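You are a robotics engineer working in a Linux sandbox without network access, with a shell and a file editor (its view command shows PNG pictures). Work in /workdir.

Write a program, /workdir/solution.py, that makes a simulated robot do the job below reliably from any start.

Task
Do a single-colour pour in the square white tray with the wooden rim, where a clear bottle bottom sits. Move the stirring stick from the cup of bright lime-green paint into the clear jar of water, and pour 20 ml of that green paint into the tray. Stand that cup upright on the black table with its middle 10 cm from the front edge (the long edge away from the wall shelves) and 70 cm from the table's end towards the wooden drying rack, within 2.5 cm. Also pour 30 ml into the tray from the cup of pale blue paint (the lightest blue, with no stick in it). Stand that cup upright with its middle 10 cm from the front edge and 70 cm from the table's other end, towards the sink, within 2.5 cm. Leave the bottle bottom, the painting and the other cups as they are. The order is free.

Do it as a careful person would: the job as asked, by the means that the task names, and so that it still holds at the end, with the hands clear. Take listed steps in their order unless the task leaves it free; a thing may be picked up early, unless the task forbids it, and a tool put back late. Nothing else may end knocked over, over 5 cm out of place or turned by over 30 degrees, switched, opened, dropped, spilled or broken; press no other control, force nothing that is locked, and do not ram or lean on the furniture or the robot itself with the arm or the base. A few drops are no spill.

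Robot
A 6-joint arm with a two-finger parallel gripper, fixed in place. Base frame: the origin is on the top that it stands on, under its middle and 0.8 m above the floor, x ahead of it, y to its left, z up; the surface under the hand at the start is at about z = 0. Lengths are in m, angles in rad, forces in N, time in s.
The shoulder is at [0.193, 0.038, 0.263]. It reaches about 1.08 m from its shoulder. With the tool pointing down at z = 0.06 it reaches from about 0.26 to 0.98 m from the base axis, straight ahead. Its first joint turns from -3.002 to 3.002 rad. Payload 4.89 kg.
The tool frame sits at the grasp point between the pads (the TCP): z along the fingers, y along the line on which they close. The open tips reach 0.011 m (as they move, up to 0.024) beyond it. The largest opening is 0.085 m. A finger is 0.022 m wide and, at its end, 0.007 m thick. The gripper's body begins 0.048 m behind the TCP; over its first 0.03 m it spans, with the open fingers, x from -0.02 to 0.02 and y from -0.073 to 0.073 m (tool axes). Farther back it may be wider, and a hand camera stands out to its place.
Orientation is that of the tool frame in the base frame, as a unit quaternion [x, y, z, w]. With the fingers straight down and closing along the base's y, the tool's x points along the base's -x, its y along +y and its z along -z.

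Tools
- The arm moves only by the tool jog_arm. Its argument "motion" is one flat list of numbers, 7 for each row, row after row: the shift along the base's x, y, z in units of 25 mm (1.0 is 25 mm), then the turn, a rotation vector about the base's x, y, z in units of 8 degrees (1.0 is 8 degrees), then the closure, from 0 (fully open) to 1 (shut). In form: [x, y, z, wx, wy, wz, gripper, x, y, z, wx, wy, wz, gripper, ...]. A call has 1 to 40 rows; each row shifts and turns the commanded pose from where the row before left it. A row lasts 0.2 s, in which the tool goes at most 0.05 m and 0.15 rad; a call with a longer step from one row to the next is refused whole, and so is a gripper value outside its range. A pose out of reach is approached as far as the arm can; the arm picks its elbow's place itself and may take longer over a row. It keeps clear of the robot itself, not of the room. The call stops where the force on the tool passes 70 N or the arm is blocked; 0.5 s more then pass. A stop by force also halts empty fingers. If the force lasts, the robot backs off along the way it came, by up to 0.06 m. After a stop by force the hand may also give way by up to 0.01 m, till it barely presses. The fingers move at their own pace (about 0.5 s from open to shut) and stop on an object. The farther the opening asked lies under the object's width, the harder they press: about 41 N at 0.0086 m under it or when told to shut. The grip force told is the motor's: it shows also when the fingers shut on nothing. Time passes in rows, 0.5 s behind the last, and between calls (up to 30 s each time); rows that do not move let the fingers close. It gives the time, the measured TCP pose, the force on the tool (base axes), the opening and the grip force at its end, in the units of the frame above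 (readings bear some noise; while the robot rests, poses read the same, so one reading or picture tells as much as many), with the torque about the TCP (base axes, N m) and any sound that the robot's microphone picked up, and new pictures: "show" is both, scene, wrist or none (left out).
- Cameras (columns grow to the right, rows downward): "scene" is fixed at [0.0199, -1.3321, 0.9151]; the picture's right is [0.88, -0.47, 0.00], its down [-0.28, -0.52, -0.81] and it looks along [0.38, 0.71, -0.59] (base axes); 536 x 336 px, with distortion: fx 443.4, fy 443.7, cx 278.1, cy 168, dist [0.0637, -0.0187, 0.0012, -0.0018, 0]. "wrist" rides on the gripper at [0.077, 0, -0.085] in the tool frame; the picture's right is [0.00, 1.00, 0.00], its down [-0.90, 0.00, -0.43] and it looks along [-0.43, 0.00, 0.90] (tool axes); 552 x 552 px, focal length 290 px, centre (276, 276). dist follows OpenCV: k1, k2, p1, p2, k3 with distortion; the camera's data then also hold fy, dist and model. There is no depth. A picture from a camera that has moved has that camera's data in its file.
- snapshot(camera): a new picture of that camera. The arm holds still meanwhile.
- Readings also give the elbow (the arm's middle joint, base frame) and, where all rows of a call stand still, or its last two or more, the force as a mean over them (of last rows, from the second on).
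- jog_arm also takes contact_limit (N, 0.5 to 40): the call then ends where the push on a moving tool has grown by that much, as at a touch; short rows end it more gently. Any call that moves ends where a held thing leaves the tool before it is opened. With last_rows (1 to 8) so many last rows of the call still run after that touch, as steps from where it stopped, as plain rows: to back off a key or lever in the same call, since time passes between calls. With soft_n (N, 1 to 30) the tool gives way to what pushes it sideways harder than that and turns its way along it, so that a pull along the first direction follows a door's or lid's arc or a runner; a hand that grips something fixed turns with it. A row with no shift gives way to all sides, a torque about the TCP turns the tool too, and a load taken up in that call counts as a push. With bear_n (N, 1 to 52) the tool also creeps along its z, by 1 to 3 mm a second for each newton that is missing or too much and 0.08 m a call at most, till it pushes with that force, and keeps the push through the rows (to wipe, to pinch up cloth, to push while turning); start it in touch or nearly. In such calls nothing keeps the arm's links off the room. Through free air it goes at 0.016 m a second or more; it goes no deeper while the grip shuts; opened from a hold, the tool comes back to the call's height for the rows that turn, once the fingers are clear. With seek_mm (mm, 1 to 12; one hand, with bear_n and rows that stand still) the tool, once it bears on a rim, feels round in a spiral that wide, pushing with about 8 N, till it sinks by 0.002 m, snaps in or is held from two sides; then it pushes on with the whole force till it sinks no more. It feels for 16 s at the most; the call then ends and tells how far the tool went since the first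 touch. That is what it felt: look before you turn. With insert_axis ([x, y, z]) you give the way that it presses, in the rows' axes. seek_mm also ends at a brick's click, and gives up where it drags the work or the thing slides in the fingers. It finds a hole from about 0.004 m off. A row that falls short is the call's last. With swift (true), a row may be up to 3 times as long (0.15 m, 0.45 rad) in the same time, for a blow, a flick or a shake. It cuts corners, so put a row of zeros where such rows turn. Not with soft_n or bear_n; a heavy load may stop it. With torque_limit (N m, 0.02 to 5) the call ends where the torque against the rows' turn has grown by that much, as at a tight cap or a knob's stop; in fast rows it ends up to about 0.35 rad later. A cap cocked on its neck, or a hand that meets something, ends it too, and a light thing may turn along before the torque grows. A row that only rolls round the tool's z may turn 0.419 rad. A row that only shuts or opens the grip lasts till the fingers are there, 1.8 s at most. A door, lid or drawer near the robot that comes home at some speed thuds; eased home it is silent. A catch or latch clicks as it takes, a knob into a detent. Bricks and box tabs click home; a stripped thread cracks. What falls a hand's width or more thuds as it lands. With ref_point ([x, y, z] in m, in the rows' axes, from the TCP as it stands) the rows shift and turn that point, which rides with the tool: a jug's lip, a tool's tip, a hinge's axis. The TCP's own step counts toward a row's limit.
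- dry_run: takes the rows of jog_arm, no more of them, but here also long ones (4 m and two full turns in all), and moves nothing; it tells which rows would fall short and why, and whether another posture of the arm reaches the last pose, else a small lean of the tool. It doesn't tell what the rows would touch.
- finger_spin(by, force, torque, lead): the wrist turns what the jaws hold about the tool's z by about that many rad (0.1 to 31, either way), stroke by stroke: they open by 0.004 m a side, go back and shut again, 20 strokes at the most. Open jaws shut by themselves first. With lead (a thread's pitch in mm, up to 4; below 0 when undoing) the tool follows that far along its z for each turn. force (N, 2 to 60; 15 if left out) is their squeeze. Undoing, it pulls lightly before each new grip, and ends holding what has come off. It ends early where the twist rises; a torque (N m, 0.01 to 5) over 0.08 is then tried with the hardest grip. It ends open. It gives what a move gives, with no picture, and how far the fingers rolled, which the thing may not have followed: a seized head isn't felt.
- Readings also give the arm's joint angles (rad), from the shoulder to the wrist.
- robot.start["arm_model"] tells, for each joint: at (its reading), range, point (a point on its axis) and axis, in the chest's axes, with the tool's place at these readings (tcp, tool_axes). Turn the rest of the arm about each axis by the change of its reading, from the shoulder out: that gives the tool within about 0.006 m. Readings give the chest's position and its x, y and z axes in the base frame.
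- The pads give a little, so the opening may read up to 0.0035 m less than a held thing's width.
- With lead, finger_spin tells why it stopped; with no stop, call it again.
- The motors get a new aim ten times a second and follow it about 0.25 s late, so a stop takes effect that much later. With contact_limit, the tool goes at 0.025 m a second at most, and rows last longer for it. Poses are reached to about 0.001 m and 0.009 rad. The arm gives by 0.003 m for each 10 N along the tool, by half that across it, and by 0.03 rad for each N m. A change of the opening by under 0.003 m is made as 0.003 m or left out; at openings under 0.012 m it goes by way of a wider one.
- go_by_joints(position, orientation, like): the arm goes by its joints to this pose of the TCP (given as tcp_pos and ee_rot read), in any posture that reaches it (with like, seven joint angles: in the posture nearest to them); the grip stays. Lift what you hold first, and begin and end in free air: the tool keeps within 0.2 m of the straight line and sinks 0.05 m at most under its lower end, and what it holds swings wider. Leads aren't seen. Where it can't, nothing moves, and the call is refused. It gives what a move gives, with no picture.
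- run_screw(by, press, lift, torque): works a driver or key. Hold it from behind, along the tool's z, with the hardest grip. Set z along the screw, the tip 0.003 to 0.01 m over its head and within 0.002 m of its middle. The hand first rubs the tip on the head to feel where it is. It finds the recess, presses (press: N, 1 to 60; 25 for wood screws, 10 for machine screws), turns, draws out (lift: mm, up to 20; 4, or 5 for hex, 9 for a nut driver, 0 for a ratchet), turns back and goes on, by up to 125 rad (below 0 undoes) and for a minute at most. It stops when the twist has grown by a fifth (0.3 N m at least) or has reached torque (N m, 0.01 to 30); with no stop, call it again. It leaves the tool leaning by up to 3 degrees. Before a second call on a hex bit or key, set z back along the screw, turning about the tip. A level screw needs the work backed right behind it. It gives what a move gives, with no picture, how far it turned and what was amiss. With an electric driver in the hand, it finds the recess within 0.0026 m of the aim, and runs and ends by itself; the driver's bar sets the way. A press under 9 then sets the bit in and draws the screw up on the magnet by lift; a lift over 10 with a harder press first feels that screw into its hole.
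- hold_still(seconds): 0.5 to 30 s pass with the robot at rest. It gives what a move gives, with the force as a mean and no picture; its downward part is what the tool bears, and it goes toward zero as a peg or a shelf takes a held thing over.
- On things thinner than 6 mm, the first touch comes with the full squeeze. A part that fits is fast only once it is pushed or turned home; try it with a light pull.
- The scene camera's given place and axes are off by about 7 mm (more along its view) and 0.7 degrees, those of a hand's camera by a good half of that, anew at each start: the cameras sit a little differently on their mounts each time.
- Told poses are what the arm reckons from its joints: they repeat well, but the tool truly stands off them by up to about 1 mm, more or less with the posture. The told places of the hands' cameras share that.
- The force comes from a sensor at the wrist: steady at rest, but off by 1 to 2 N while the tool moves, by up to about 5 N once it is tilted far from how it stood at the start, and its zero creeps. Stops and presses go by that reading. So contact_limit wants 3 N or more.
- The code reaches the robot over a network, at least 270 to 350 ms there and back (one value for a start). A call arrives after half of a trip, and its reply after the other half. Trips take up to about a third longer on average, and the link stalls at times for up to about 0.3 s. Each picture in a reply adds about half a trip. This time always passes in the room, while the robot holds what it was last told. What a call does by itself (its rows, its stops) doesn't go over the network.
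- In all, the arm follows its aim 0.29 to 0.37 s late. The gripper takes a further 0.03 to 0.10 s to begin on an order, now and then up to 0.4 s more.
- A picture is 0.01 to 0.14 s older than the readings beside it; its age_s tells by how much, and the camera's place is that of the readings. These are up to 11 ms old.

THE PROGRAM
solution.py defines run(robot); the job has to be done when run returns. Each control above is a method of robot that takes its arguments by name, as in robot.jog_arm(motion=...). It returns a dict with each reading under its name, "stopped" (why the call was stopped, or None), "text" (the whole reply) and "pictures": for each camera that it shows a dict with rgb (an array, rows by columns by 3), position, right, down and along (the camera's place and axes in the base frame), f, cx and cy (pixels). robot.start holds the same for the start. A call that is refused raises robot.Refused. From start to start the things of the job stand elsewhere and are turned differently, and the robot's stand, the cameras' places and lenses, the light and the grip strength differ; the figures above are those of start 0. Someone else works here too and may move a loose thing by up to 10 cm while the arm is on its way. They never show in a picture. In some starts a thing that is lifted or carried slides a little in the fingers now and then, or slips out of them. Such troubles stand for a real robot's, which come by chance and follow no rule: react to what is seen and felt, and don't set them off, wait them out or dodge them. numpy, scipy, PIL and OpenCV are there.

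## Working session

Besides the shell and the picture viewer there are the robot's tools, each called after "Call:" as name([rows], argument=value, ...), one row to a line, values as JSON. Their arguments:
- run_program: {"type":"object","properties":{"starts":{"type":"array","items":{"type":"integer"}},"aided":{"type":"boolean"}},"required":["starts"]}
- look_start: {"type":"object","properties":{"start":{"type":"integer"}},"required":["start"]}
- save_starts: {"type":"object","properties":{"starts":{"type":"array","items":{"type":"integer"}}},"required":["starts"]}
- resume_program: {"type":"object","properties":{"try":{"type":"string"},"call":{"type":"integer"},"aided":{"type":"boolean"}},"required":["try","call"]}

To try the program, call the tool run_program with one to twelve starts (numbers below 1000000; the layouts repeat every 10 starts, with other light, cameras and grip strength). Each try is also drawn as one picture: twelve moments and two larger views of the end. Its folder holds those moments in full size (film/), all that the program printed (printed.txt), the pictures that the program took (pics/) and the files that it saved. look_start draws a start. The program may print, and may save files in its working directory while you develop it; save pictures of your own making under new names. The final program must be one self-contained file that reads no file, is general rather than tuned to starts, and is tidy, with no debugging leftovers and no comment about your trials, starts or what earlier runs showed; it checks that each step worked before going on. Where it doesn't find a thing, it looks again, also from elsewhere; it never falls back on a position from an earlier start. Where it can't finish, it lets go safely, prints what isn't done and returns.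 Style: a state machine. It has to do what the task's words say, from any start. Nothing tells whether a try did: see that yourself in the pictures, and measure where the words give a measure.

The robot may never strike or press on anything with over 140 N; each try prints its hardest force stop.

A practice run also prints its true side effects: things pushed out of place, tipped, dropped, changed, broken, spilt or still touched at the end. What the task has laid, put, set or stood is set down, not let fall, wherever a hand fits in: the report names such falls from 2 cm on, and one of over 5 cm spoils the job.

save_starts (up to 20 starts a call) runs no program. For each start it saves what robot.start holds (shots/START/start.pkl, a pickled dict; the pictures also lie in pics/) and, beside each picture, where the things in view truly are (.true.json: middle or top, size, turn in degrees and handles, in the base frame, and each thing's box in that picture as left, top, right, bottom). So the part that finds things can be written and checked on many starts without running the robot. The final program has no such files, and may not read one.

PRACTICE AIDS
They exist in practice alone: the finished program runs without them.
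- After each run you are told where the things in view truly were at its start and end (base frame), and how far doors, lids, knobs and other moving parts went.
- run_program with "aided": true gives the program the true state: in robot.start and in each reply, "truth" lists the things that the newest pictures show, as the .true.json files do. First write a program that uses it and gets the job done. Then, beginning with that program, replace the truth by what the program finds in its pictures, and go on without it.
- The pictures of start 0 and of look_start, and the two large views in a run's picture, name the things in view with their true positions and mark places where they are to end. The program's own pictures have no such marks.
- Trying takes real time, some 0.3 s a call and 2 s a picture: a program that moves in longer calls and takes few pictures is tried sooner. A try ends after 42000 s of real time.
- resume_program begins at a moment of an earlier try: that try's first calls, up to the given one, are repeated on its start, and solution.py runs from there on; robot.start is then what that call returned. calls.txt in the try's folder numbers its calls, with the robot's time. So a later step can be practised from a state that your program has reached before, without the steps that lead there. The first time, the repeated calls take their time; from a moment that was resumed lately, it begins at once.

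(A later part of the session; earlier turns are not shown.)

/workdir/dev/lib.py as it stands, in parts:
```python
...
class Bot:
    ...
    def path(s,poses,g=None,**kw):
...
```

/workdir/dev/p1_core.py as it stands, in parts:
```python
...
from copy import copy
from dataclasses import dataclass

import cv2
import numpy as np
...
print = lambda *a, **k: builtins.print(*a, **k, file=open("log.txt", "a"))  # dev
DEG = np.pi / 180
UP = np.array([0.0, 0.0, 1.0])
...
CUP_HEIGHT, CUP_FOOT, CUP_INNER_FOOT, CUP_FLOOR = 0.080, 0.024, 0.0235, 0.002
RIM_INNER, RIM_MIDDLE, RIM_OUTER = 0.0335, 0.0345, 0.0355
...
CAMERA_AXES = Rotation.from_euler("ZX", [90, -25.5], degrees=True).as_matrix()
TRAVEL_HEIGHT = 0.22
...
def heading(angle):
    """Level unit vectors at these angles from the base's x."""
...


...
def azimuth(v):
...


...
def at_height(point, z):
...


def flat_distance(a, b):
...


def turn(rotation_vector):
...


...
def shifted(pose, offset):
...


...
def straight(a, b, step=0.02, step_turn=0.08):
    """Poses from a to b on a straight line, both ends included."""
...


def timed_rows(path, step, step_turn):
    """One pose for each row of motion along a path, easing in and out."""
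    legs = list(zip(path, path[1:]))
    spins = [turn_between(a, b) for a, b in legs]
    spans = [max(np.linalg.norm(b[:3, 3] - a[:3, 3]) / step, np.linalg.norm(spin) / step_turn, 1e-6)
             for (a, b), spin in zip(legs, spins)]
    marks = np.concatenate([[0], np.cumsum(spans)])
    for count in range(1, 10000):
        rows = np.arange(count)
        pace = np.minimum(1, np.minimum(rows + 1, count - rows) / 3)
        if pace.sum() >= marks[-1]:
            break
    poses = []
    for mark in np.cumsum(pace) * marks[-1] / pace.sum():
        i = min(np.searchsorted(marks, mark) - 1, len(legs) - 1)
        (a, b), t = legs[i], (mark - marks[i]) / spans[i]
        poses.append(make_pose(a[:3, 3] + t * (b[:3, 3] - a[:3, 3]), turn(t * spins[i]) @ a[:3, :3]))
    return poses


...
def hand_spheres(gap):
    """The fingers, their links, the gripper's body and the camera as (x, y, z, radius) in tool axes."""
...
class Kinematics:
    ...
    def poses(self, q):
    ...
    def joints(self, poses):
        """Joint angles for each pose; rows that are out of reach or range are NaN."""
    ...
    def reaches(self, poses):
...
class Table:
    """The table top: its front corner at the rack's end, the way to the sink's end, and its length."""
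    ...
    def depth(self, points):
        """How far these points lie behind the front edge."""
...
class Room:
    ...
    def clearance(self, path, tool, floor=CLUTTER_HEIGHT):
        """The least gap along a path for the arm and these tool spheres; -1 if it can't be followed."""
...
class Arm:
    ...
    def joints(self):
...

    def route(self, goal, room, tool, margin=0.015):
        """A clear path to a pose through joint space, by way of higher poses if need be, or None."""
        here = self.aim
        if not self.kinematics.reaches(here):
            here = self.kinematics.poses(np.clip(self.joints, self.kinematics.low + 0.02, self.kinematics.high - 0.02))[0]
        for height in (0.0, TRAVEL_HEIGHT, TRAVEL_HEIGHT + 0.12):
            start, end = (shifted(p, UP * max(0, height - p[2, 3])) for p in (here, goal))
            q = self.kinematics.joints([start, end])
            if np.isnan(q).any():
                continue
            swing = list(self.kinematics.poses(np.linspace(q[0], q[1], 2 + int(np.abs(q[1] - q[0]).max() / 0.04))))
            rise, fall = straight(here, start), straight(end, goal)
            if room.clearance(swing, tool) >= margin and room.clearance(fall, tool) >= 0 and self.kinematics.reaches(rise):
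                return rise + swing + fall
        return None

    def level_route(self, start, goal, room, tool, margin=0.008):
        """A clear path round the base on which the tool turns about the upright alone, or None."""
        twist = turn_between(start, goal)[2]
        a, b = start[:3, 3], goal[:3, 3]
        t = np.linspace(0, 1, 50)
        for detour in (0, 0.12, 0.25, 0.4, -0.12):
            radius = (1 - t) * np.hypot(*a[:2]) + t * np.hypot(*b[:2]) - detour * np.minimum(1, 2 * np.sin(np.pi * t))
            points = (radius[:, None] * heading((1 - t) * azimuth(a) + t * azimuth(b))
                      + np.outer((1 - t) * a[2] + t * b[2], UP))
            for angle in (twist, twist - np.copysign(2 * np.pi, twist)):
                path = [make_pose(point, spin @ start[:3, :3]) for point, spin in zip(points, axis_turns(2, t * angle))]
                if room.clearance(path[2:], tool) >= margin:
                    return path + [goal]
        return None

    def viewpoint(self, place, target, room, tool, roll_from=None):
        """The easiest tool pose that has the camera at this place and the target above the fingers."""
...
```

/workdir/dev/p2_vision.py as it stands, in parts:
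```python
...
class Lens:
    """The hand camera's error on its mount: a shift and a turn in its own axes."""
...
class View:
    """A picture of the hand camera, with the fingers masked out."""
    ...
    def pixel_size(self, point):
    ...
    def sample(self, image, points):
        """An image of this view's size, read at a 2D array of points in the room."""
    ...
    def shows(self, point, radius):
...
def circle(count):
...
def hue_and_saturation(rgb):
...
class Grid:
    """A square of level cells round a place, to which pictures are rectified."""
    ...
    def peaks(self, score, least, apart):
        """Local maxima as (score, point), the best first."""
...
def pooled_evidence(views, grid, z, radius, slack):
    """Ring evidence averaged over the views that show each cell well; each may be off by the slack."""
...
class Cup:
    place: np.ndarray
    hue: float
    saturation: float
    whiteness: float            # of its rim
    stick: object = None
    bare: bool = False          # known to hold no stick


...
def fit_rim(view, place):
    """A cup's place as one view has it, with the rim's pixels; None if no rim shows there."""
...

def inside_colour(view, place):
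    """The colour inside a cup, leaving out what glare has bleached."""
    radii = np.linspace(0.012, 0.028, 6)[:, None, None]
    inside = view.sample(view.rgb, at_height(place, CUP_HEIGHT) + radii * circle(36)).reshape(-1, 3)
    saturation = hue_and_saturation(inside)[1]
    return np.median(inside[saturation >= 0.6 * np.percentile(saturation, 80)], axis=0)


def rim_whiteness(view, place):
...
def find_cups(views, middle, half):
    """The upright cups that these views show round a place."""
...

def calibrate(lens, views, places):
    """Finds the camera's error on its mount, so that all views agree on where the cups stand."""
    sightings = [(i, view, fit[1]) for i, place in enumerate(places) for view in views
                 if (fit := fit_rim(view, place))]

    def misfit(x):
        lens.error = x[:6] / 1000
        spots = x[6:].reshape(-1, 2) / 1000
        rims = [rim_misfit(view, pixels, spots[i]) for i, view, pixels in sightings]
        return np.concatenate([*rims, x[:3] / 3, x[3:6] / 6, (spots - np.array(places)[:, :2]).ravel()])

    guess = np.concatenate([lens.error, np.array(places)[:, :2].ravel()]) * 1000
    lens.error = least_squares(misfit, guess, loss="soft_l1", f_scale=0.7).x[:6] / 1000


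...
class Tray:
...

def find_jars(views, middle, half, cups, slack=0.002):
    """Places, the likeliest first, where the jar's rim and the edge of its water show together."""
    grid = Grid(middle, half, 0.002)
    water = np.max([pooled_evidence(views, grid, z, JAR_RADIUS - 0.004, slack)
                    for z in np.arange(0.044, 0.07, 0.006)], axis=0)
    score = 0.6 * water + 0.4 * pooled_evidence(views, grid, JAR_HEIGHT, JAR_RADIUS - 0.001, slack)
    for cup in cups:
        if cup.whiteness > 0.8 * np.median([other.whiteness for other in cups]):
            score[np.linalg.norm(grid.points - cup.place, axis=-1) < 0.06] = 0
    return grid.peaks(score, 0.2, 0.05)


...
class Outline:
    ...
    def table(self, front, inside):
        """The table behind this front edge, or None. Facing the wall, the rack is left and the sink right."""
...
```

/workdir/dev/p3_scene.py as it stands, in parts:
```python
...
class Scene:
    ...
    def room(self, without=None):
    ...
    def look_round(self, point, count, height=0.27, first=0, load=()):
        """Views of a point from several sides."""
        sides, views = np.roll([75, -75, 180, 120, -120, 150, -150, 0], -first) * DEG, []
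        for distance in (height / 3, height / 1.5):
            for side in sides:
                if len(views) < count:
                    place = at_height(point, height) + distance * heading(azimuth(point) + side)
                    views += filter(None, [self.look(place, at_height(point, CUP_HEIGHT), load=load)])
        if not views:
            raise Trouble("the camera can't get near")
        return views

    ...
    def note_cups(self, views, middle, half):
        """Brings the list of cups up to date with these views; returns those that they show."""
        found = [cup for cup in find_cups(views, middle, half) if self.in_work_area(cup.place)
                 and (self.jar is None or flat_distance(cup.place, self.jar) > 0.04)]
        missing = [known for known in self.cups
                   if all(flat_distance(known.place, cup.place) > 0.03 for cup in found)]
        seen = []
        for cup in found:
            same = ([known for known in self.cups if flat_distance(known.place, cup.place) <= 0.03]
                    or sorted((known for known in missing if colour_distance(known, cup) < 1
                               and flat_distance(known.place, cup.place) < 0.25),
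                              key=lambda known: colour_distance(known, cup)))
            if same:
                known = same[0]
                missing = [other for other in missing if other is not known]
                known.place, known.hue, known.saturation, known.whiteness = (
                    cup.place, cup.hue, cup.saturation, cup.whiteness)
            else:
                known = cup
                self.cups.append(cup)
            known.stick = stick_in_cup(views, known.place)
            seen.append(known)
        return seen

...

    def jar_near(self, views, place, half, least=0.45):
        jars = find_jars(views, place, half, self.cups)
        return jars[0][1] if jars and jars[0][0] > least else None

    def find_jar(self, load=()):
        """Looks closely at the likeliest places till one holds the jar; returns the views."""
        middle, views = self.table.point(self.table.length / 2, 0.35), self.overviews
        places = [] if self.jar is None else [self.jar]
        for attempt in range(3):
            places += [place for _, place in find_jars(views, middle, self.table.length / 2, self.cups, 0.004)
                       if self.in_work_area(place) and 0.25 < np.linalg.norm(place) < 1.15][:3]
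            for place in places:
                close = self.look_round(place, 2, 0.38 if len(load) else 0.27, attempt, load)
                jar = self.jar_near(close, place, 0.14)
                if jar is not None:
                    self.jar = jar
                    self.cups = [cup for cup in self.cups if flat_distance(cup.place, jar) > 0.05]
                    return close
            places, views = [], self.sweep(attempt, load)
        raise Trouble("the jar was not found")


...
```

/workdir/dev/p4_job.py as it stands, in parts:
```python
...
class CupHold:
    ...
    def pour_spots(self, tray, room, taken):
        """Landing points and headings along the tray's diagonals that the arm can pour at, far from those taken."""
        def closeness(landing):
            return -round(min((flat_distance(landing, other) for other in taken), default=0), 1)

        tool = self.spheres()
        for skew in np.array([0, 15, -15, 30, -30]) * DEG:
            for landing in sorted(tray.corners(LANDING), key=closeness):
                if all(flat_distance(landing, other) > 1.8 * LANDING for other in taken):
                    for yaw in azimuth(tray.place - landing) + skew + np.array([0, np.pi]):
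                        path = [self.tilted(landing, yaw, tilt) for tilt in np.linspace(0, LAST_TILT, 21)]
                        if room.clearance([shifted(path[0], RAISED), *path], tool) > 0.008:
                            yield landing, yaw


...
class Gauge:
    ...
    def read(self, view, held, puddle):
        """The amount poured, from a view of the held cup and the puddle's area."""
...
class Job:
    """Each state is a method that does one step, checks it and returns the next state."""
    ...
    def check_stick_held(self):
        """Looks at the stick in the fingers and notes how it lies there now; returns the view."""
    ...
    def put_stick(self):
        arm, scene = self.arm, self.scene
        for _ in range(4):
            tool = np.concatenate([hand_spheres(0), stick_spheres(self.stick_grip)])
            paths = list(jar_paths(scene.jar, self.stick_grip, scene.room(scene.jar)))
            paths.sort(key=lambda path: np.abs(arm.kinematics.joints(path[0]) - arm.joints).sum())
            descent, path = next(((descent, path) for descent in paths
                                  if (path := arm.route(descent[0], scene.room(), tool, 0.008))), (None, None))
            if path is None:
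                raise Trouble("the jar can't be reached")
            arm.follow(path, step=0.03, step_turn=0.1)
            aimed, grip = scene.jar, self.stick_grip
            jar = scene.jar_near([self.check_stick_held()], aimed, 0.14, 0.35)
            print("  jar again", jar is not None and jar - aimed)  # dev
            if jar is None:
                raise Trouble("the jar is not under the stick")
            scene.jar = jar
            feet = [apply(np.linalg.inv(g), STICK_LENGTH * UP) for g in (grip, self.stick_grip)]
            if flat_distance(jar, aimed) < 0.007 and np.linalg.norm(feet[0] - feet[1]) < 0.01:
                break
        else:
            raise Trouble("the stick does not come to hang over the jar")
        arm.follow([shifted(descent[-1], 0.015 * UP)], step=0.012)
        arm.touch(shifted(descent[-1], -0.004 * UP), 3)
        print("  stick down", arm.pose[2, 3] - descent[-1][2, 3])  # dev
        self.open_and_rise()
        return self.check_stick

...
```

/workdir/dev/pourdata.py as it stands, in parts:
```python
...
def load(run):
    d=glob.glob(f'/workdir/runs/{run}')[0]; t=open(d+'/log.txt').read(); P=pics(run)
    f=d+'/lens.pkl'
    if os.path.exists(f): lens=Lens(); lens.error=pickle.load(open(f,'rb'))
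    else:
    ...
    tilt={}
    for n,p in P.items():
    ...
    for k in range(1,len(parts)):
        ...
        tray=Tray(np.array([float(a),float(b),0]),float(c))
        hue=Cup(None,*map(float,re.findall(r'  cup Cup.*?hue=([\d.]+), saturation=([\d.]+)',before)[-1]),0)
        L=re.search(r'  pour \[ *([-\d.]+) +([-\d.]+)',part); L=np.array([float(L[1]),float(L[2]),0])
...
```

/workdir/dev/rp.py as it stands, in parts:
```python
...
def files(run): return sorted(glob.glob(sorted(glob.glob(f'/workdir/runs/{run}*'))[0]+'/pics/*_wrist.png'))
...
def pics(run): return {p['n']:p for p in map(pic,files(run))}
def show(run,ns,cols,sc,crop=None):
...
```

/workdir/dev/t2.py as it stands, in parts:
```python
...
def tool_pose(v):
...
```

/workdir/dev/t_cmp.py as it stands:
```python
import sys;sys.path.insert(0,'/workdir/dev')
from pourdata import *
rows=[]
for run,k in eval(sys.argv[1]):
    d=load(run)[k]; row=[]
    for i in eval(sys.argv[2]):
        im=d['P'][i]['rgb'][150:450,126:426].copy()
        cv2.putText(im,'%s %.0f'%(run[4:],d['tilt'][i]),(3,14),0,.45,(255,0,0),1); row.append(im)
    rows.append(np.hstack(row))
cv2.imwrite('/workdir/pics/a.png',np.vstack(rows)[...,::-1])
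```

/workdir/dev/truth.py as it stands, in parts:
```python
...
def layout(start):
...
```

View /workdir/pics/a.png

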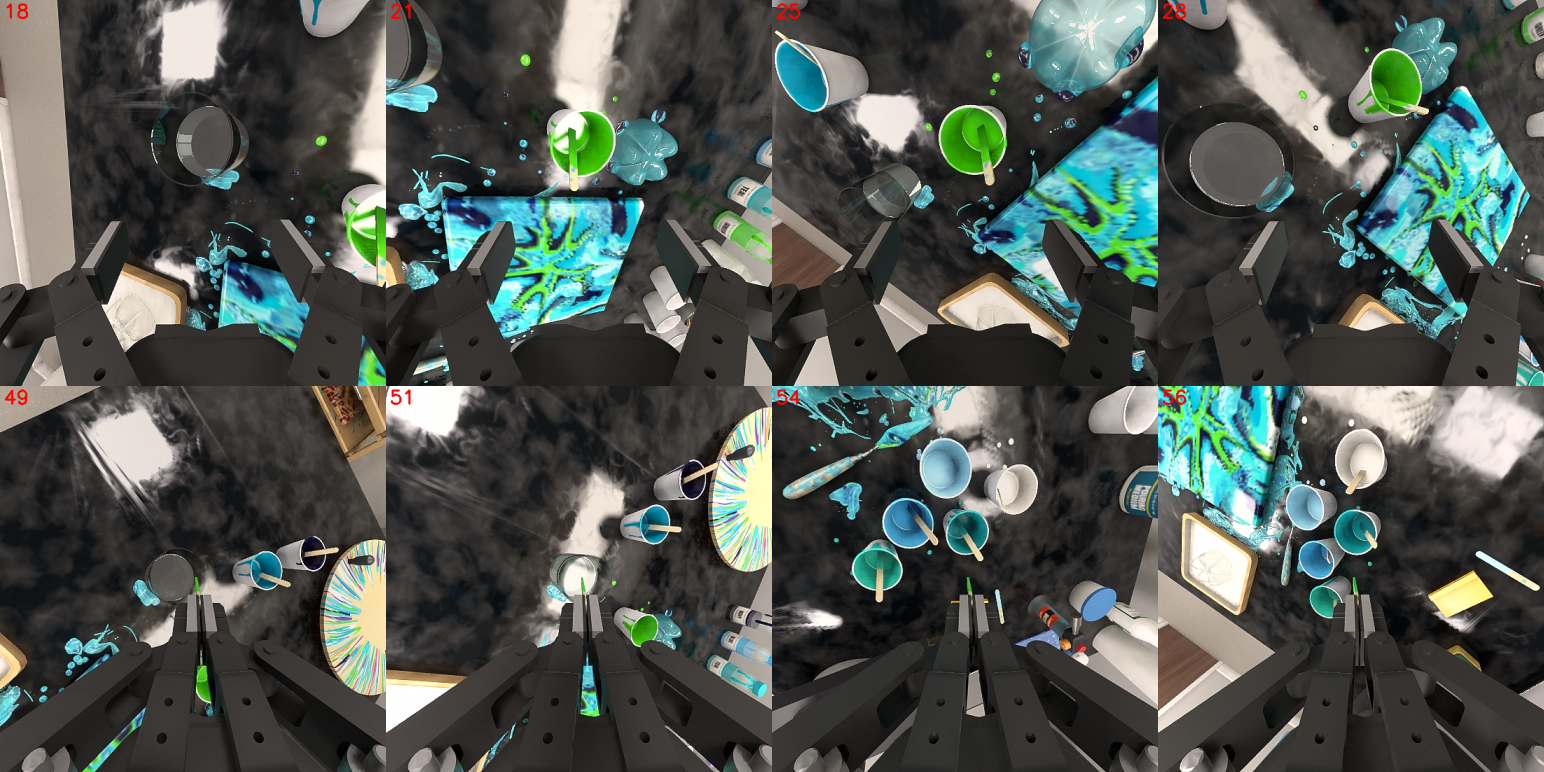

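```bash
cd /workdir; ls shots | head -30; cat > dev/t_jar9.py <<'E'
import sys;sys.path.insert(0,'/workdir/dev')
from pourdata import *
np.set_printoptions(precision=3)
run='023_start9'; P=pics(run); t=open(f'/workdir/runs/{run}/log.txt').read()
lens=Lens(); lens.error=np.array(re.search(r'lens \[(.*?)\]',t)[1].split(),float)/1000
ov=[View(P[n],lens) for n in (2,5,7,10,13)]
cups=find_cups(ov,np.array([.6,-.2,0]),.75)
for c in cups: print(c.place,round(c.hue),round(c.saturation,2),round(c.whiteness))
print(find_jars(ov,np.array([.65,-.2,0]),.95,cups,.004)[:5])
cl=[View(P[n],lens,.002) for n in (54,56)]
c2=find_cups(cl,np.array([.33,-.34,0]),.14)
for c in c2: print(c.place,round(c.hue),round(c.saturation,2),round(c.whiteness))
print(find_jars(cl,np.array([.33,-.34,0]),.14,cups)[:3]); print(find_jars(cl,np.array([.33,-.34,0]),.14,cups+c2)[:3])
cl=[View(P[n],lens,.002) for n in (49,51)]
print(find_jars(cl,np.array([1.06,-.14,0]),.14,cups)[:3])
E
python dev/t_jar9.py
```

```text
0
1
10
11
12
13
14
15
16
17
18
19
2
3
4
5
6
7
8
9
[ 0.531 -0.679  0.   ] 26 0.08 243
[ 0.428 -0.334  0.   ] 198 0.38 226
[ 0.631 -0.659  0.   ] 24 0.07 239
[ 0.374 -0.262  0.   ] 202 0.72 187
[ 0.949 -0.345  0.   ] 102 0.98 197
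[ 0.44  -0.649  0.   ] 25 0.07 241
[ 0.376 -0.433  0.   ] 36 0.13 239
[ 0.324 -0.195  0.   ] 167 0.78 206
[ 0.335 -0.342  0.   ] 183 0.76 172
[ 1.141 -0.27   0.   ] 190 0.97 220
[ 1.252 -0.315  0.   ] 247 0.71 220
[(0.5454008489005739, array([ 0.336, -0.342,  0.   ])), (0.467960975493912, array([ 1.   , -0.174,  0.   ])), (0.4054427842362973, array([ 0.054, -0.612,  0.   ])), (0.3282373038755342, array([-0.186, -0.608,  0.   ])), (0.3190541259714618, array([ 0.132, -0.64 ,  0.   ]))]
[ 0.374 -0.262  0.   ] 200 0.69 177
[ 0.376 -0.432  0.   ] 35 0.13 235
[ 0.428 -0.333  0.   ] 198 0.39 233
[ 0.335 -0.342  0.   ] 182 0.86 186
[(0.5055123057462149, array([ 0.334, -0.342,  0.   ])), (0.20436826831617488, array([ 0.308, -0.266,  0.   ]))]
[(0.21616804729275918, array([ 0.278, -0.392,  0.   ])), (0.20436826831617488, array([ 0.308, -0.266,  0.   ]))]
[(0.33159675998478727, array([ 0.994, -0.166,  0.   ])), (0.203663023533228, array([ 1.124, -0.138,  0.   ]))]
```

```bash
cd /workdir; cat dev/truth.py; cat > dev/t_jarstat.py <<'E'
import sys;sys.path.insert(0,'/workdir/dev')
from pourdata import *
from truth import layout
from multiprocessing import Pool
np.set_printoptions(precision=3)
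def one(run):
    fs=files(run+'/..'[:0]) if 0 else sorted(glob.glob(f'/workdir/runs/{run}/pics/*_wrist.png'))[1:10]
    t=open(f'/workdir/runs/{run}/log.txt').read(); s=int(run.split('start')[1])
    lens=Lens(); lens.error=np.array(re.search(r'lens \[(.*?)\]',t,re.S)[1].split(),float)/1000
    V=[View(pic(f),lens) for f in fs]
    L=layout(s); jar=at_height(L['rinse water jar'],0)
    ov=V[:5]; cl=[v for v in V[5:] if flat_distance(v.place,jar)<.2 and v.shows(at_height(jar,.08),.04)]
    cups=find_cups(ov,np.array([.6,-.25,0]),.75)
    isj=lambda c: flat_distance(c.place,jar)<.04
    true=[c for c in cups if any('paint cup' in k and flat_distance(c.place,p)<.02 for k,p in L.items())]
    o='%s ov: min true %d med %d n %d jar-as-cup %s'%(run,min(c.whiteness for c in true),np.median([c.whiteness for c in cups]),len(true),[(round(c.whiteness),round(c.saturation,2)) for c in cups if isj(c)])
    J=[(round(a,2),'J' if flat_distance(p,jar)<.02 else 'cup' if any('paint cup' in k and flat_distance(p,q)<.04 for k,q in L.items()) else '-') for a,p in find_jars(ov,np.array([.6,-.25,0]),.7,cups,.004)[:3]]
    o+=' cand %s'%J
    o+=' | close jar-as-cup %s'%[[round(c.whiteness) for c in find_cups([v],jar,.06) if isj(c)] for v in cl]
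    o+=' rimw %s'%[round(rim_whiteness(v,jar)) for v in cl]
    return o
if __name__=='__main__':
    runs=[os.path.basename(f) for p in sys.argv[1:] for f in sorted(glob.glob(f'/workdir/runs/{p}*'))]
    with Pool(2) as p:
        for o in p.imap(one,runs): print(o)
E
OMP_NUM_THREADS=1 timeout 570 python dev/t_jarstat.py 020_start 021_start1 022_start9 023_start9 023_start10 019_start0
```

```text
import json,numpy as np,glob
def layout(start):
    "true things for a start number (dev only), filled in from the table frame"
    th={}
    for s in (start%10,start%10+10):
        for c in ('scene','wrist'):
            for t in json.load(open(f'/workdir/shots/{s}/pics/000_{c}.true.json'))['things']: th[t['name']]=t
    T=th['painting table']; a=np.radians(T['yaw']); u=np.array([np.cos(a),np.sin(a),0]); v=np.array([-u[1],u[0],0]); c=np.array(T['centre'])*[1,1,0]
    u0=np.array([1,-1,0])/2**.5; v0=np.array([1,1,0])/2**.5
    def m(x,y): d=np.array([x-0.778,y+0.283,0]); return c+(d@u0)*u+(d@v0)*v
    out={k:m(*p) for k,p in dict(green=(.563,-.076),pale=(.924,-.4515),blue=(.911,-.54),aqua=(.9,-.623),teal=(.996,-.51),white=(1.031,-.418),turq=(.375,.007),navy=(.329,.117),tray=(.552,-.509)).items()}
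    out['jar']=np.array(th['rinse water jar']['centre'])*[1,1,0]
    out.update(c=c,u=u,v=v,yaw=a,stick_az=a+np.radians(-15),gg=c-.25*u-.4*v,gb=c+.25*u-.4*v)
    return out
def which(start):
    "layout number from a robot.start with truth"
    for s in range(10):
        L=layout(s); T={t['name']:t for t in start['truth']}
        if np.linalg.norm(L['c'][:2]-T['painting table']['centre'][:2])<.003 and ('rinse water jar' not in T or np.linalg.norm(L['jar'][:2]-T['rinse water jar']['centre'][:2])<.003): return Lmultiprocessing.pool.RemoteTraceback: 
"""
Traceback (most recent call last):
  File "/workdir/dev/t_jarstat.py", line 11, in one
    L=layout(s); jar=at_height(L['rinse water jar'],0)
                               ~^^^^^^^^^^^^^^^^^^^
KeyError: 'rinse water jar'
"""

The above exception was the direct cause of the following exception:

Traceback (most recent call last):
  File "/workdir/dev/t_jarstat.py", line 25, in <module>
    for o in p.imap(one,runs): print(o)
             ~~~~~~^^^^^^^^^^
KeyError: 'rinse water jar'
```

```bash
cd /workdir; python - <<'E'
p='dev/t_jarstat.py'; t=open(p).read()
t=t.replace("L['rinse water jar']","L['jar']").replace("'paint cup' in k","k in CUPS").replace("def one(run):","CUPS='green pale blue aqua teal white turq navy'.split()\ndef one(run):")
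open(p,'w').write(t)
E
OMP_NUM_THREADS=1 timeout 570 python dev/t_jarstat.py 020_start 021_start1 022_start9 023_start9 023_start10 019_start0
```

```text
020_start1 ov: min true 168 med 234 n 8 jar-as-cup [] cand [(0.68, 'J'), (0.38, 'cup'), (0.34, 'cup')] | close jar-as-cup [[], []] rimw [29, 102]
020_start11 ov: min true 157 med 217 n 8 jar-as-cup [] cand [(0.69, 'J'), (0.34, 'cup'), (0.34, 'cup')] | close jar-as-cup [[], []] rimw [30, 96]
020_start12 ov: min true 155 med 231 n 8 jar-as-cup [] cand [(0.6, 'J'), (0.38, 'cup'), (0.36, 'cup')] | close jar-as-cup [[], []] rimw [37, 104]
020_start13 ov: min true 142 med 180 n 8 jar-as-cup [] cand [(0.51, 'J'), (0.41, 'cup'), (0.38, '-')] | close jar-as-cup [[], [106]] rimw [34, 105]
020_start2 ov: min true 186 med 235 n 8 jar-as-cup [] cand [(0.69, 'J'), (0.39, 'cup'), (0.35, 'cup')] | close jar-as-cup [[], []] rimw [31, 99]
020_start3 ov: min true 164 med 214 n 8 jar-as-cup [] cand [(0.6, 'J'), (0.39, 'cup'), (0.35, 'cup')] | close jar-as-cup [[], [124]] rimw [34, 131]
020_start4 ov: min true 163 med 217 n 8 jar-as-cup [] cand [(0.58, 'J'), (0.36, 'cup'), (0.35, '-')] | close jar-as-cup [[], [133]] rimw [38, 112]
020_start5 ov: min true 129 med 192 n 8 jar-as-cup [(136, 0.07)] cand [(0.59, 'J'), (0.4, 'cup'), (0.37, 'cup')] | close jar-as-cup [[], []] rimw [24, 101]
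020_start6 ov: min true 131 med 187 n 8 jar-as-cup [] cand [(0.61, 'J'), (0.42, 'cup'), (0.34, 'cup')] | close jar-as-cup [[], []] rimw [27, 111]
020_start7 ov: min true 148 med 201 n 8 jar-as-cup [] cand [(0.51, 'J'), (0.38, 'cup'), (0.32, '-')] | close jar-as-cup [[], [105]] rimw [30, 94]
020_start8 ov: min true 156 med 222 n 8 jar-as-cup [] cand [(0.59, 'J'), (0.43, 'cup'), (0.38, 'cup')] | close jar-as-cup [[], [119]] rimw [35, 130]
020_start9 ov: min true 170 med 219 n 8 jar-as-cup [] cand [(0.53, 'cup'), (0.47, 'J'), (0.41, '-')] | close jar-as-cup [[147], []] rimw [100, 31]
021_start1 ov: min true 166 med 229 n 8 jar-as-cup [] cand [(0.68, 'J'), (0.38, 'cup'), (0.34, 'cup')] | close jar-as-cup [[], []] rimw [29, 101]
021_start14 ov: min true 158 med 203 n 8 jar-as-cup [(109, 0.22)] cand [(0.56, 'J'), (0.41, 'cup'), (0.32, '-')] | close jar-as-cup [[], [118]] rimw [43, 103]
021_start15 ov: min true 168 med 223 n 8 jar-as-cup [(115, 0.16)] cand [(0.55, 'J'), (0.41, 'cup'), (0.36, 'cup')] | close jar-as-cup [[], [140]] rimw [28, 128]
022_start9 ov: min true 175 med 211 n 8 jar-as-cup [] cand [(0.46, 'J'), (0.41, '-'), (0.32, '-')] | close jar-as-cup [[139], []] rimw [98, 31]
023_start9 ov: min true 171 med 220 n 8 jar-as-cup [] cand [(0.55, 'cup'), (0.47, 'J'), (0.41, '-')] | close jar-as-cup [[155], []] rimw [97, 31]
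023_start10 ov: min true 145 med 201 n 8 jar-as-cup [] cand [(0.62, 'J'), (0.38, 'cup'), (0.35, 'cup')] | close jar-as-cup [[], [124]] rimw [49, 96]
019_start0 ov: min true 158 med 206 n 8 jar-as-cup [] cand [(0.68, 'J'), (0.3, 'cup'), (0.29, '-')] | close jar-as-cup [[], []] rimw [45, 86]
```

```bash
cd /workdir; cat > dev/t_jarstat.py <<'E'
import sys;sys.path.insert(0,'/workdir/dev')
from pourdata import *
from truth import layout
from multiprocessing import Pool
np.set_printoptions(precision=3)
CUPS='green pale blue aqua teal white turq navy'.split()
def feat(v,place):
    radii = np.linspace(0.012, 0.028, 6)[:, None, None]
    inside = v.sample(v.rgb, at_height(place, CUP_HEIGHT) + radii * circle(36)).reshape(-1, 3)
    s=hue_and_saturation(inside)[1]
    return np.median(s),np.median(inside.max(1)),np.mean((s<.3)&(inside.max(1)<140)),rim_whiteness(v,place),hue_and_saturation(inside_colour(v,place))[1]
def one(run):
    fs=sorted(glob.glob(f'/workdir/runs/{run}/pics/*_wrist.png'))[1:10]
    t=open(f'/workdir/runs/{run}/log.txt').read(); s=int(run.split('start')[1])
    lens=Lens(); lens.error=np.array(re.search(r'lens \[(.*?)\]',t,re.S)[1].split(),float)/1000
    V=[View(pic(f),lens) for f in fs]
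    L=layout(s); out=[]
    for k in CUPS+['jar']:
        p=at_height(L[k],0)
        for i,v in enumerate(V):
            d=at_height(p,.08)-v.place
            if v.shows(at_height(p,.08),.04) and -d[2]/np.linalg.norm(d)>.6:
                f=fit_rim(v,p)
                if f or k=='jar': out.append((run,k,i,np.linalg.norm(d),*feat(v,f[0] if f else p)))
    return out
if __name__=='__main__':
    runs=[os.path.basename(f) for p in sys.argv[1:] for f in sorted(glob.glob(f'/workdir/runs/{p}*'))]
    with Pool(2) as p: R=sum(p.map(one,runs),[])
    for k in CUPS+['jar']:
      for nm,sel in (('far',lambda r:r[3]>.33),('near',lambda r:r[3]<=.33)):
        A=np.array([r[4:] for r in R if r[1]==k and sel(r)],float)
        if len(A): print('%-6s %-4s n %3d'%(k,nm,len(A)),' | '.join(n+' '+' '.join(('%.2f' if a.max()<2 else '%d')%x for x in np.percentile(a,[0,10,50,90,100])) for n,a in zip('sat val grey white sat2'.split(),A.T)))
E
OMP_NUM_THREADS=1 timeout 570 python dev/t_jarstat.py 020_start 021_start1 022_start9 023_start9 023_start10 019_start0 019_start9
```

```text
green  far  n  41 sat 0.68 0.86 0.94 0.97 0.99 | val 128 133 158 175 178 | grey 0.00 0.00 0.00 0.00 0.01 | white 171 176 203 218 227 | sat2 0.86 0.89 0.95 0.98 0.99
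green  near n  42 sat 0.90 0.97 0.99 0.99 1.00 | val 130 134 150 170 176 | grey 0.00 0.00 0.00 0.00 0.00 | white 182 210 234 245 248 | sat2 0.90 0.99 0.99 0.99 1.00
pale   far  n  53 sat 0.34 0.37 0.39 0.42 0.43 | val 165 181 204 232 250 | grey 0.00 0.00 0.00 0.00 0.00 | white 162 184 216 228 242 | sat2 0.35 0.37 0.40 0.42 0.43
blue   far  n  48 sat 0.60 0.64 0.66 0.68 0.71 | val 139 151 169 193 212 | grey 0.02 0.02 0.06 0.10 0.17 | white 119 129 159 183 190 | sat2 0.63 0.64 0.66 0.69 0.72
aqua   far  n  42 sat 0.60 0.69 0.73 0.76 0.79 | val 126 132 146 161 169 | grey 0.00 0.00 0.00 0.02 0.06 | white 142 145 170 210 223 | sat2 0.71 0.72 0.74 0.77 0.79
teal   far  n  38 sat 0.69 0.74 0.78 0.81 0.83 | val 99 106 115 128 135 | grey 0.00 0.00 0.03 0.06 0.08 | white 143 150 170 186 201 | sat2 0.75 0.77 0.79 0.82 0.85
white  far  n  43 sat 0.04 0.06 0.08 0.12 0.12 | val 167 183 207 244 250 | grey 0.00 0.00 0.00 0.04 0.18 | white 201 209 235 246 250 | sat2 0.05 0.07 0.09 0.13 0.13
turq   far  n  33 sat 0.79 0.84 0.94 0.97 0.97 | val 109 117 163 202 210 | grey 0.00 0.00 0.01 0.03 0.04 | white 188 192 215 230 231 | sat2 0.82 0.89 0.97 0.98 0.98
turq   near n   5 sat 0.92 0.94 0.96 0.97 0.97 | val 123 138 161 162 162 | grey 0.00 0.00 0.00 0.06 0.10 | white 204 218 239 240 241 | sat2 0.95 0.96 0.97 0.97 0.97
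navy   far  n  34 sat 0.35 0.46 0.49 0.53 0.71 | val 28 43 54 64 66 | grey 0.07 0.11 0.17 0.26 0.32 | white 186 200 222 240 244 | sat2 0.49 0.50 0.53 0.77 0.81
jar    far  n  39 sat 0.01 0.02 0.04 0.06 0.09 | val 76 80 96 173 249 | grey 0.00 0.32 0.90 1.00 1.00 | white 26 37 80 107 142 | sat2 0.01 0.02 0.05 0.24 0.36
jar    near n  42 sat 0.01 0.02 0.04 0.07 0.10 | val 74 79 98 222 247 | grey 0.15 0.24 0.68 0.95 0.96 | white 33 81 96 138 155 | sat2 0.01 0.02 0.07 0.32 0.37
```

```bash
cd /workdir; python - <<'E'
p='dev/p2_vision.py'; t=open(p).read()
t=t.replace('''    whiteness: float            # of its rim
    stick: object = None
    bare: bool = False          # known to hold no stick
''','''    stick: object = None
    bare: bool = False          # known to hold no stick
''')
a=t.index('def inside_colour('); b=t.index('def calibrate(')
t=t[:a]+'''def cup_looks(view, place):
    """A cup's inside colour without the glare, the saturation of all its inside, and its rim's whiteness."""
    centre, spokes = at_height(place, CUP_HEIGHT), circle(36)
    inside = view.sample(view.rgb, centre + np.linspace(0.012, 0.028, 6)[:, None, None] * spokes).reshape(-1, 3)
    rim = view.sample(view.rgb.min(2), centre + np.linspace(RIM_INNER - 0.001, RIM_OUTER + 0.001, 5)[:, None, None] * spokes)
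    saturation = hue_and_saturation(inside)[1]
    colour = np.median(inside[saturation >= 0.6 * np.percentile(saturation, 80)], axis=0)
    return colour, np.median(saturation), np.percentile(rim.max(0), 30)


def find_cups(views, middle, half):
    """The upright cups that these views show round a place. Unlike the clear jar, a cup is white or coloured."""
    grid = Grid(middle, half, 0.002)
    cups = []
    for _, place in grid.peaks(pooled_evidence(views, grid, CUP_HEIGHT, RIM_MIDDLE, 0.004), 0.4, 0.055):
        fits = [(view, fit[0]) for view in views if (fit := fit_rim(view, place))]
        if fits:
            weights = [view.pixel_size(spot) ** -3 for view, spot in fits]
            colours, saturations, whitenesses = zip(*(cup_looks(view, spot) for view, spot in fits))
            if np.median(whitenesses) > (105 if np.median(saturations) > 0.26 else 175):
                hue, saturation = hue_and_saturation(np.average(colours, axis=0, weights=weights))
                cups.append(Cup(np.average([spot for _, spot in fits], axis=0, weights=weights),
                                float(hue), float(saturation)))
    return cups


'''+t[b:]
t=t.replace('''def find_jars(views, middle, half, cups, slack=0.002):
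    """Places, the likeliest first, where the jar's rim and the edge of its water show together."""''','''def find_jars(views, middle, half, cups=(), slack=0.002):
    """Places away from all cups, the likeliest first, where the jar's rim and the edge of its water show."""''')
t=t.replace('''    for cup in cups:
        if cup.whiteness > 0.8 * np.median([other.whiteness for other in cups]):
            score[np.linalg.norm(grid.points - cup.place, axis=-1) < 0.06] = 0
''','''    for cup in [*cups, *find_cups(views, middle, half + 0.05)]:
        score[np.linalg.norm(grid.points - cup.place, axis=-1) < 0.06] = 0
''')
open(p,'w').write(t)

p='dev/p3_scene.py'; t=open(p).read()
t=t.replace('''                known.place, known.hue, known.saturation, known.whiteness = (
                    cup.place, cup.hue, cup.saturation, cup.whiteness)
''','''                known.place, known.hue, known.saturation = cup.place, cup.hue, cup.saturation
''')
t=t.replace('''    def jar_near(self, views, place, half, least=0.45):
        jars = find_jars(views, place, half, self.cups)
''','''    def jar_near(self, views, place, least=0.45):
        jars = find_jars(views, place, 0.14, [cup for cup in self.cups if flat_distance(cup.place, place) > 0.03])
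''')
t=t.replace("self.jar_near(close, place, 0.14)","self.jar_near(close, place)")
t=t.replace("find_jars(views, middle, self.table.length / 2, self.cups, 0.004)","find_jars(views, middle, self.table.length / 2, slack=0.004)")
open(p,'w').write(t)

p='dev/p4_job.py'; t=open(p).read()
t=t.replace("scene.jar_near([self.check_stick_held()], aimed, 0.14, 0.35)","scene.jar_near([self.check_stick_held()], aimed, 0.35)")
t=t.replace("for skew in np.array([0, 15, -15, 30, -30]) * DEG:\n            for landing","for skew in sorted(np.arange(-75, 91, 15) * DEG, key=lambda skew: abs(skew - DEG)):\n            for landing")
open(p,'w').write(t)

p='dev/pourdata.py'; t=open(p).read()
t=t.replace("before)[-1]),0)","before)[-1]))")
open(p,'w').write(t)
E
cat > dev/t_view.py <<'E'
import sys;sys.path.insert(0,'/workdir/dev')
from pourdata import *
from truth import layout
class R: pass
def mk(s):
    r=R(); r.start=pickle.load(open(f'/workdir/shots/{s}/start.pkl','rb')); j=Job(r); sc=j.scene; L=layout(s)
    sc.table=Table(L['c']-.9535*L['u']-.5035*L['v'],L['u'],1.907); sc.tray=Tray(L['tray'],L['yaw']); sc.jar=L['jar']
    sc.cups=[Cup(L[k],0,0,None,k in('green','pale')) for k in 'green pale blue aqua teal white turq navy'.split()]
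    return j,sc,L
if __name__=='__main__':
    j,sc,L=mk(9); arm=j.arm
    for point in (L['green'],np.array([.915,-.43,0])):
      for distance in (.09,.18,.27):
        o=[]
        for side in np.array([75, -75, 180, 120, -120, 150, -150, 0])*DEG:
            place=at_height(point,.27)+distance*heading(azimuth(point)+side); room,tool=sc.room(),hand_spheres(.085)
            pose=arm.viewpoint(place,at_height(point,.08),room,tool)
            o.append(('P' if pose is not None else '-')+('R' if pose is not None and arm.route(pose,room,tool) else '-'))
        print(point,distance,o)
E
python dev/t_view.py; grep -n "" runs/023_start9/calls.txt | sed -n 44,72p | cut -c1-160
```

```text
[ 0.9 -0.3 -0. ] 0.09 ['PR', 'PR', 'PR', 'PR', 'PR', 'PR', 'PR', '--']
[ 0.9 -0.3 -0. ] 0.18 ['--', '--', 'PR', 'PR', 'PR', 'PR', 'PR', '--']
[ 0.9 -0.3 -0. ] 0.27 ['--', '--', 'PR', 'PR', '--', 'PR', 'PR', '--']
[ 0.9 -0.4  0. ] 0.09 ['PR', '--', 'PR', 'PR', 'PR', 'PR', 'PR', '--']
[ 0.9 -0.4  0. ] 0.18 ['--', '--', 'PR', 'PR', '--', 'PR', 'PR', '--']
[ 0.9 -0.4  0. ] 0.27 ['--', '--', 'PR', 'PR', '--', 'PR', 'PR', '--']
44:44 127.2 s snapshot
45:45 130.9 s jog_arm
46:46 134.9 s jog_arm
47:47 136.2 s jog_arm
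48:48 139.1 s jog_arm
49:49 140.6 s jog_arm
50:50 151.3 s jog_arm
51:51 151.7 s snapshot
52:52 155.3 s jog_arm
53:53 155.7 s snapshot
54:54 157.5 s jog_arm
55:55 159.7 s jog_arm
56:56 160.8 s jog_arm
57:57 162.0 s jog_arm
58:58 163.1 s jog_arm
59:59 164.2 s jog_arm
60:60 165.4 s jog_arm
61:61 166.5 s jog_arm
62:62 167.7 s jog_arm
63:63 168.9 s jog_arm
64:64 170.1 s jog_arm
65:65 171.2 s jog_arm
66:66 172.4 s jog_arm
67:67 173.6 s jog_arm
68:68 174.9 s jog_arm
69:69 176.1 s jog_arm
70:70 177.2 s jog_arm
71:71 178.3 s jog_arm
72:72 181.9 s jog_arm
```

```bash
cd /workdir; cat > dev/t_view2.py <<'E'
from t_view import *
from scipy.spatial.transform import Rotation
j,sc,L=mk(9); arm=j.arm; K=arm.kinematics
pose=tool_pose(View(pics('023_start9')[70],Lens())); q=K.joints(pose)[0]; print(pose[:3,3]*100,q)
arm.aim=pose; ja=list(arm.reading['joint angles']); 
for i,u in enumerate(K.used): ja[u]=q[i]
arm.reading=dict(arm.reading); arm.reading['joint angles']=ja
point=np.array([.915,-.43,0]); room,tool=sc.room(),hand_spheres(.085)
print(room.clearance([pose],tool))
for distance in (.09,.18):
  for side in np.array([75, -75, 180, 120, -120, 150, -150, 0])*DEG:
    place=at_height(point,.27)+distance*heading(azimuth(point)+side)
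    g=arm.viewpoint(place,at_height(point,.08),room,tool)
    if g is None: continue
    q2=K.joints(g)[0]; sw=K.poses(np.linspace(q,q2,20))
    print(round(side/DEG),q2,bool(arm.route(g,room,tool)),np.array([room.clearance([p],tool) for p in sw[::2]])*100, sc.table.depth(sw[:,:3,3]).max().round(2))
E
cd dev; python t_view2.py
```

```text
[ 25.6 -38.   16.7] [-1.7  0.2  2.1  1.9  1.2  1.4]
0.0483324581331948
75 [-0.5  1.2  0.4  1.8  1.9  2.8] False [ 4.8 -0.2 -4.  -6.3 -6.9 -5.9 -4.7 -1.7  3.2  9.5] 0.7
180 [-0.8  0.9  1.2  2.6  1.2  1.8] False [ 4.8  1.9 -0.5 -2.1 -3.  -3.4 -3.3 -2.   0.4  2.5] 0.68
120 [-0.6  1.   0.8  2.1  1.7  1.6] False [ 4.8  0.7 -2.4 -4.4 -5.2 -4.5 -3.8 -1.5  1.7  5.8] 0.69
-120 [-0.7  1.   0.8  2.   1.4 -2. ] False [ 4.8  0.7 -2.7 -5.  -6.2 -6.1 -4.6 -2.9 -0.8  2.1] 0.68
150 [-0.7  0.9  1.1  2.4  1.5  1.6] False [ 4.8  1.5 -1.  -2.7 -3.3 -3.3 -2.8 -1.   1.8  4.6] 0.68
-150 [-0.8  0.9  1.3  2.6  1.1  2.4] False [ 4.8  2.  -0.3 -2.  -2.9 -3.4 -3.4 -2.3 -0.2  1.7] 0.67
180 [-0.8  0.8  1.5  2.9  1.1  1.3] False [ 4.8  2.6  1.  -0.  -0.8 -1.2 -0.5  1.2  3.8  5. ] 0.67
120 [-0.5  0.9  1.   2.3  2.   1.4] False [ 4.8  1.5 -0.6 -1.5 -0.9 -0.6  1.2  4.4  8.6  9.6] 0.66
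150 [-0.6  0.8  1.4  2.8  1.6  1.3] False [ 4.8  2.8  1.6  1.2  0.9  1.1  2.6  5.2  8.5 11.8] 0.65
-150 [-0.9  0.9  1.5  3.1  0.8  2.4] False [ 4.8  2.5  0.7 -0.7 -2.4 -3.4 -3.4 -2.4 -0.4  2.6] 0.68
```

```bash
cd /workdir; python - <<'E'
p='dev/p1_core.py'; t=open(p).read()
a=t.index('    def route(self'); b=t.index('    def level_route(')
t=t[:a]+'''    def route(self, goal, room, tool, margin=0.015):
        """A clear path to a pose through joint space, or None; if need be it goes higher or turns the base apart."""
        here = self.aim
        if not self.kinematics.reaches(here):
            here = self.kinematics.poses(np.clip(self.joints, self.kinematics.low + 0.02, self.kinematics.high - 0.02))[0]
        for base_turns, height in product(("along", "first", "last"), (0.0, TRAVEL_HEIGHT, TRAVEL_HEIGHT + 0.12)):
            start, end = (shifted(p, UP * max(0, height - p[2, 3])) for p in (here, goal))
            a, b = self.kinematics.joints([start, end])
            if np.isnan([a, b]).any():
                continue
            stops = {"along": [a, b], "first": [a, np.append(b[0], a[1:]), b], "last": [a, np.append(a[0], b[1:]), b]}[base_turns]
            swing = list(self.kinematics.poses(np.concatenate(
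                [np.linspace(p, q, 2 + int(np.abs(q - p).max() / 0.04)) for p, q in zip(stops, stops[1:])])))
            rise, fall = straight(here, start), straight(end, goal)
            if room.clearance(swing, tool) >= margin and room.clearance(fall, tool) >= 0 and self.kinematics.reaches(rise):
                return rise + swing + fall
        return None

'''+t[b:]
t=t.replace("from dataclasses import dataclass\n","from dataclasses import dataclass\nfrom itertools import product\n")
t=t.replace('''        poses = []
        for roll in np.arange(0, 360, 15) * DEG:
            axes = upright @ turn([0, 0, roll]) @ turn([-12 * DEG, 0, 0]) @ CAMERA_AXES.T
''','''        poses, above = [], (12 if self.gap > 0.04 else 25) * DEG
        for roll in np.arange(0, 360, 15) * DEG:
            axes = upright @ turn([0, 0, roll]) @ turn([-above, 0, 0]) @ CAMERA_AXES.T
''')
open(p,'w').write(t)
p='dev/p3_scene.py'; t=open(p).read()
t=t.replace("for distance in (height / 3, height / 1.5):","for distance in (height / 3, height / 1.5, height / 1.1):")
open(p,'w').write(t)
E
cd dev; python t_view2.py | cut -c1-50; cd ..; python dev/t_cmp.py "[('023_start4',1),('021_start4',1)]" "[3,12,18,24,28]" 2>&1 | tail -3;  awk '/\] aim_cup/{n++} n==3' runs/023_start4/log.txt | awk '/stand_cup/{exit} {print}' | sed 's/  */ /g' | cut -c1-110 | tail -52
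```

```text
[ 25.6 -38.   16.7] [-1.7  0.2  2.1  1.9  1.2  1.4
0.0483324581331948
75 [-0.5  1.2  0.4  1.8  1.9  2.8] True [ 4.8 -0.2
180 [-0.8  0.9  1.2  2.6  1.2  1.8] True [ 4.8  1.
120 [-0.6  1.   0.8  2.1  1.7  1.6] True [ 4.8  0.
-120 [-0.7  1.   0.8  2.   1.4 -2. ] True [ 4.8  0
150 [-0.7  0.9  1.1  2.4  1.5  1.6] True [ 4.8  1.
-150 [-0.8  0.9  1.3  2.6  1.1  2.4] True [ 4.8  2
180 [-0.8  0.8  1.5  2.9  1.1  1.3] True [ 4.8  2.
120 [-0.5  0.9  1.   2.3  2.   1.4] True [ 4.8  1.
150 [-0.6  0.8  1.4  2.8  1.6  1.3] True [ 4.8  2.
-150 [-0.9  0.9  1.5  3.1  0.8  2.4] True [ 4.8  2
    im=d['P'][i]['rgb'][150:450,126:426].copy()
       ~~~~~~^^^
IndexError: list index out of range
 held cup 0.0616 12.7 [-0.6 0. 0. ] 0.66
[397] pour
 area 0.0 rim 0.50 film -0.03 level 41.9 399.2 tilt 44.2 poured 0.0 flow 0.00
 area 0.0 rim 0.45 film -0.11 level 45.1 401.3 tilt 47.0 poured 0.0 flow 0.00
 area 0.0 rim 0.46 film -0.15 level 47.1 403.4 tilt 50.1 poured 0.0 flow 0.00
 area 0.0 rim 0.47 film 0.04 level 44.2 405.5 tilt 53.2 poured 0.0 flow 0.00
 area 0.0 rim 0.50 film 0.35 level 42.5 407.4 tilt 54.4 poured 0.0 flow 0.00
 area 0.0 rim 0.49 film 0.49 level 46.3 409.3 tilt 55.4 poured 0.0 flow 0.00
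 area 0.0 rim 0.46 film 0.58 level 47.2 411.2 tilt 56.5 poured 0.0 flow 0.00
 area 0.0 rim 0.52 film 0.32 level 48.1 413.1 tilt 57.5 poured 0.0 flow 0.00
 area 0.0 rim 0.47 film 0.62 level 46.5 415.1 tilt 58.6 poured 0.0 flow 0.00
 area 0.0 rim 0.46 film 0.66 level 47.3 417.0 tilt 59.7 poured 0.0 flow 0.00
 area 0.0 rim 0.47 film 0.66 level 46.8 419.0 tilt 60.7 poured 0.0 flow 0.00
 area 0.0 rim 0.48 film 0.66 level 47.7 420.9 tilt 61.8 poured 0.0 flow 0.00
 area 0.0 rim 0.46 film 0.65 level 50.0 422.8 tilt 62.9 poured 0.0 flow 0.00
 area 0.0 rim 0.55 film 0.20 level 47.5 424.7 tilt 63.9 poured 0.0 flow 0.00
 area 0.0 rim 0.55 film -0.31 level 47.5 426.6 tilt 65.0 poured 0.0 flow 0.00
 area 0.0 rim 0.55 film -0.29 level 61.0 428.5 tilt 66.0 poured 0.0 flow 0.00
 area 0.0 rim 0.55 film -0.28 level 63.8 430.4 tilt 67.1 poured 0.0 flow 0.00
 area 0.0 rim 0.49 film -0.32 level 60.9 432.3 tilt 68.1 poured 0.0 flow 0.00
 area 0.0 rim 0.56 film -0.25 level 50.2 434.2 tilt 69.1 poured 0.0 flow 0.00
 area 0.0 rim 0.56 film -0.28 level 50.0 436.0 tilt 70.2 poured 0.0 flow 0.00
 area 0.0 rim 0.56 film -0.45 level 44.6 437.9 tilt 71.2 poured 0.0 flow 0.00
 area 0.0 rim 0.56 film -0.42 level 42.8 439.8 tilt 72.2 poured 0.0 flow 0.00
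 area 0.0 rim 0.55 film -0.41 level 49.7 441.7 tilt 73.3 poured 0.0 flow 0.00
 area 0.0 rim 0.49 film -0.44 level 53.2 443.6 tilt 74.3 poured 0.0 flow 0.00
 area 0.0 rim 0.55 film -0.42 level 45.1 445.4 tilt 75.4 poured 0.0 flow 0.00
 area 0.0 rim 0.54 film -0.39 level 44.9 447.4 tilt 76.4 poured 0.0 flow 0.00
 area 0.0 rim 0.54 film -0.41 level 45.7 449.2 tilt 77.5 poured 0.0 flow 0.00
 area 0.0 rim 0.54 film -0.44 level 48.1 451.2 tilt 78.4 poured 0.0 flow 0.00
 area 0.0 rim 0.53 film -0.42 level 46.3 453.1 tilt 79.5 poured 0.0 flow 0.00
 area 0.0 rim 0.53 film -0.41 level 39.8 455.0 tilt 80.6 poured 0.0 flow 0.00
 area 21.2 rim 0.49 film -0.40 level 38.9 thin False scatter 9 full 47.1 456.9 tilt 81.6 poured 7.2 flow 3.80
 area 41.0 rim 0.49 458.9 tilt 81.6 poured 13.9 flow 3.35
 area 52.3 rim 0.50 460.7 tilt 81.6 poured 17.8 flow 2.14
 area 57.9 rim 0.51 462.6 tilt 81.6 poured 19.7 flow 1.01
 area 61.1 rim 0.45 464.4 tilt 82.5 poured 20.8 flow 0.61
 area 63.7 rim 0.46 466.2 tilt 83.3 poured 21.6 flow 0.48
 area 67.2 rim 0.48 468.1 tilt 84.1 poured 22.8 flow 0.63
 area 69.0 rim 0.50 469.9 tilt 85.0 poured 23.5 flow 0.35
 area 71.1 rim 0.48 471.8 tilt 85.8 poured 24.2 flow 0.38
 area 74.5 rim 0.49 473.6 tilt 86.6 poured 25.3 flow 0.63
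 area 76.0 rim 0.49 475.5 tilt 87.4 poured 25.9 flow 0.29
 area 77.7 rim 0.47 477.3 tilt 88.3 poured 26.4 flow 0.31
 area 79.2 rim 0.49 479.2 tilt 89.1 poured 26.9 flow 0.27
 area 81.8 rim 0.49 481.0 tilt 90.0 poured 27.8 flow 0.50
[481] check_amount
 area 87.7 rim 0.52
 area 87.2 rim 0.53
 area 86.3 rim 0.53
 area 86.3 rim 0.54
 poured [29.8 29.7 29.7 29.4]
```

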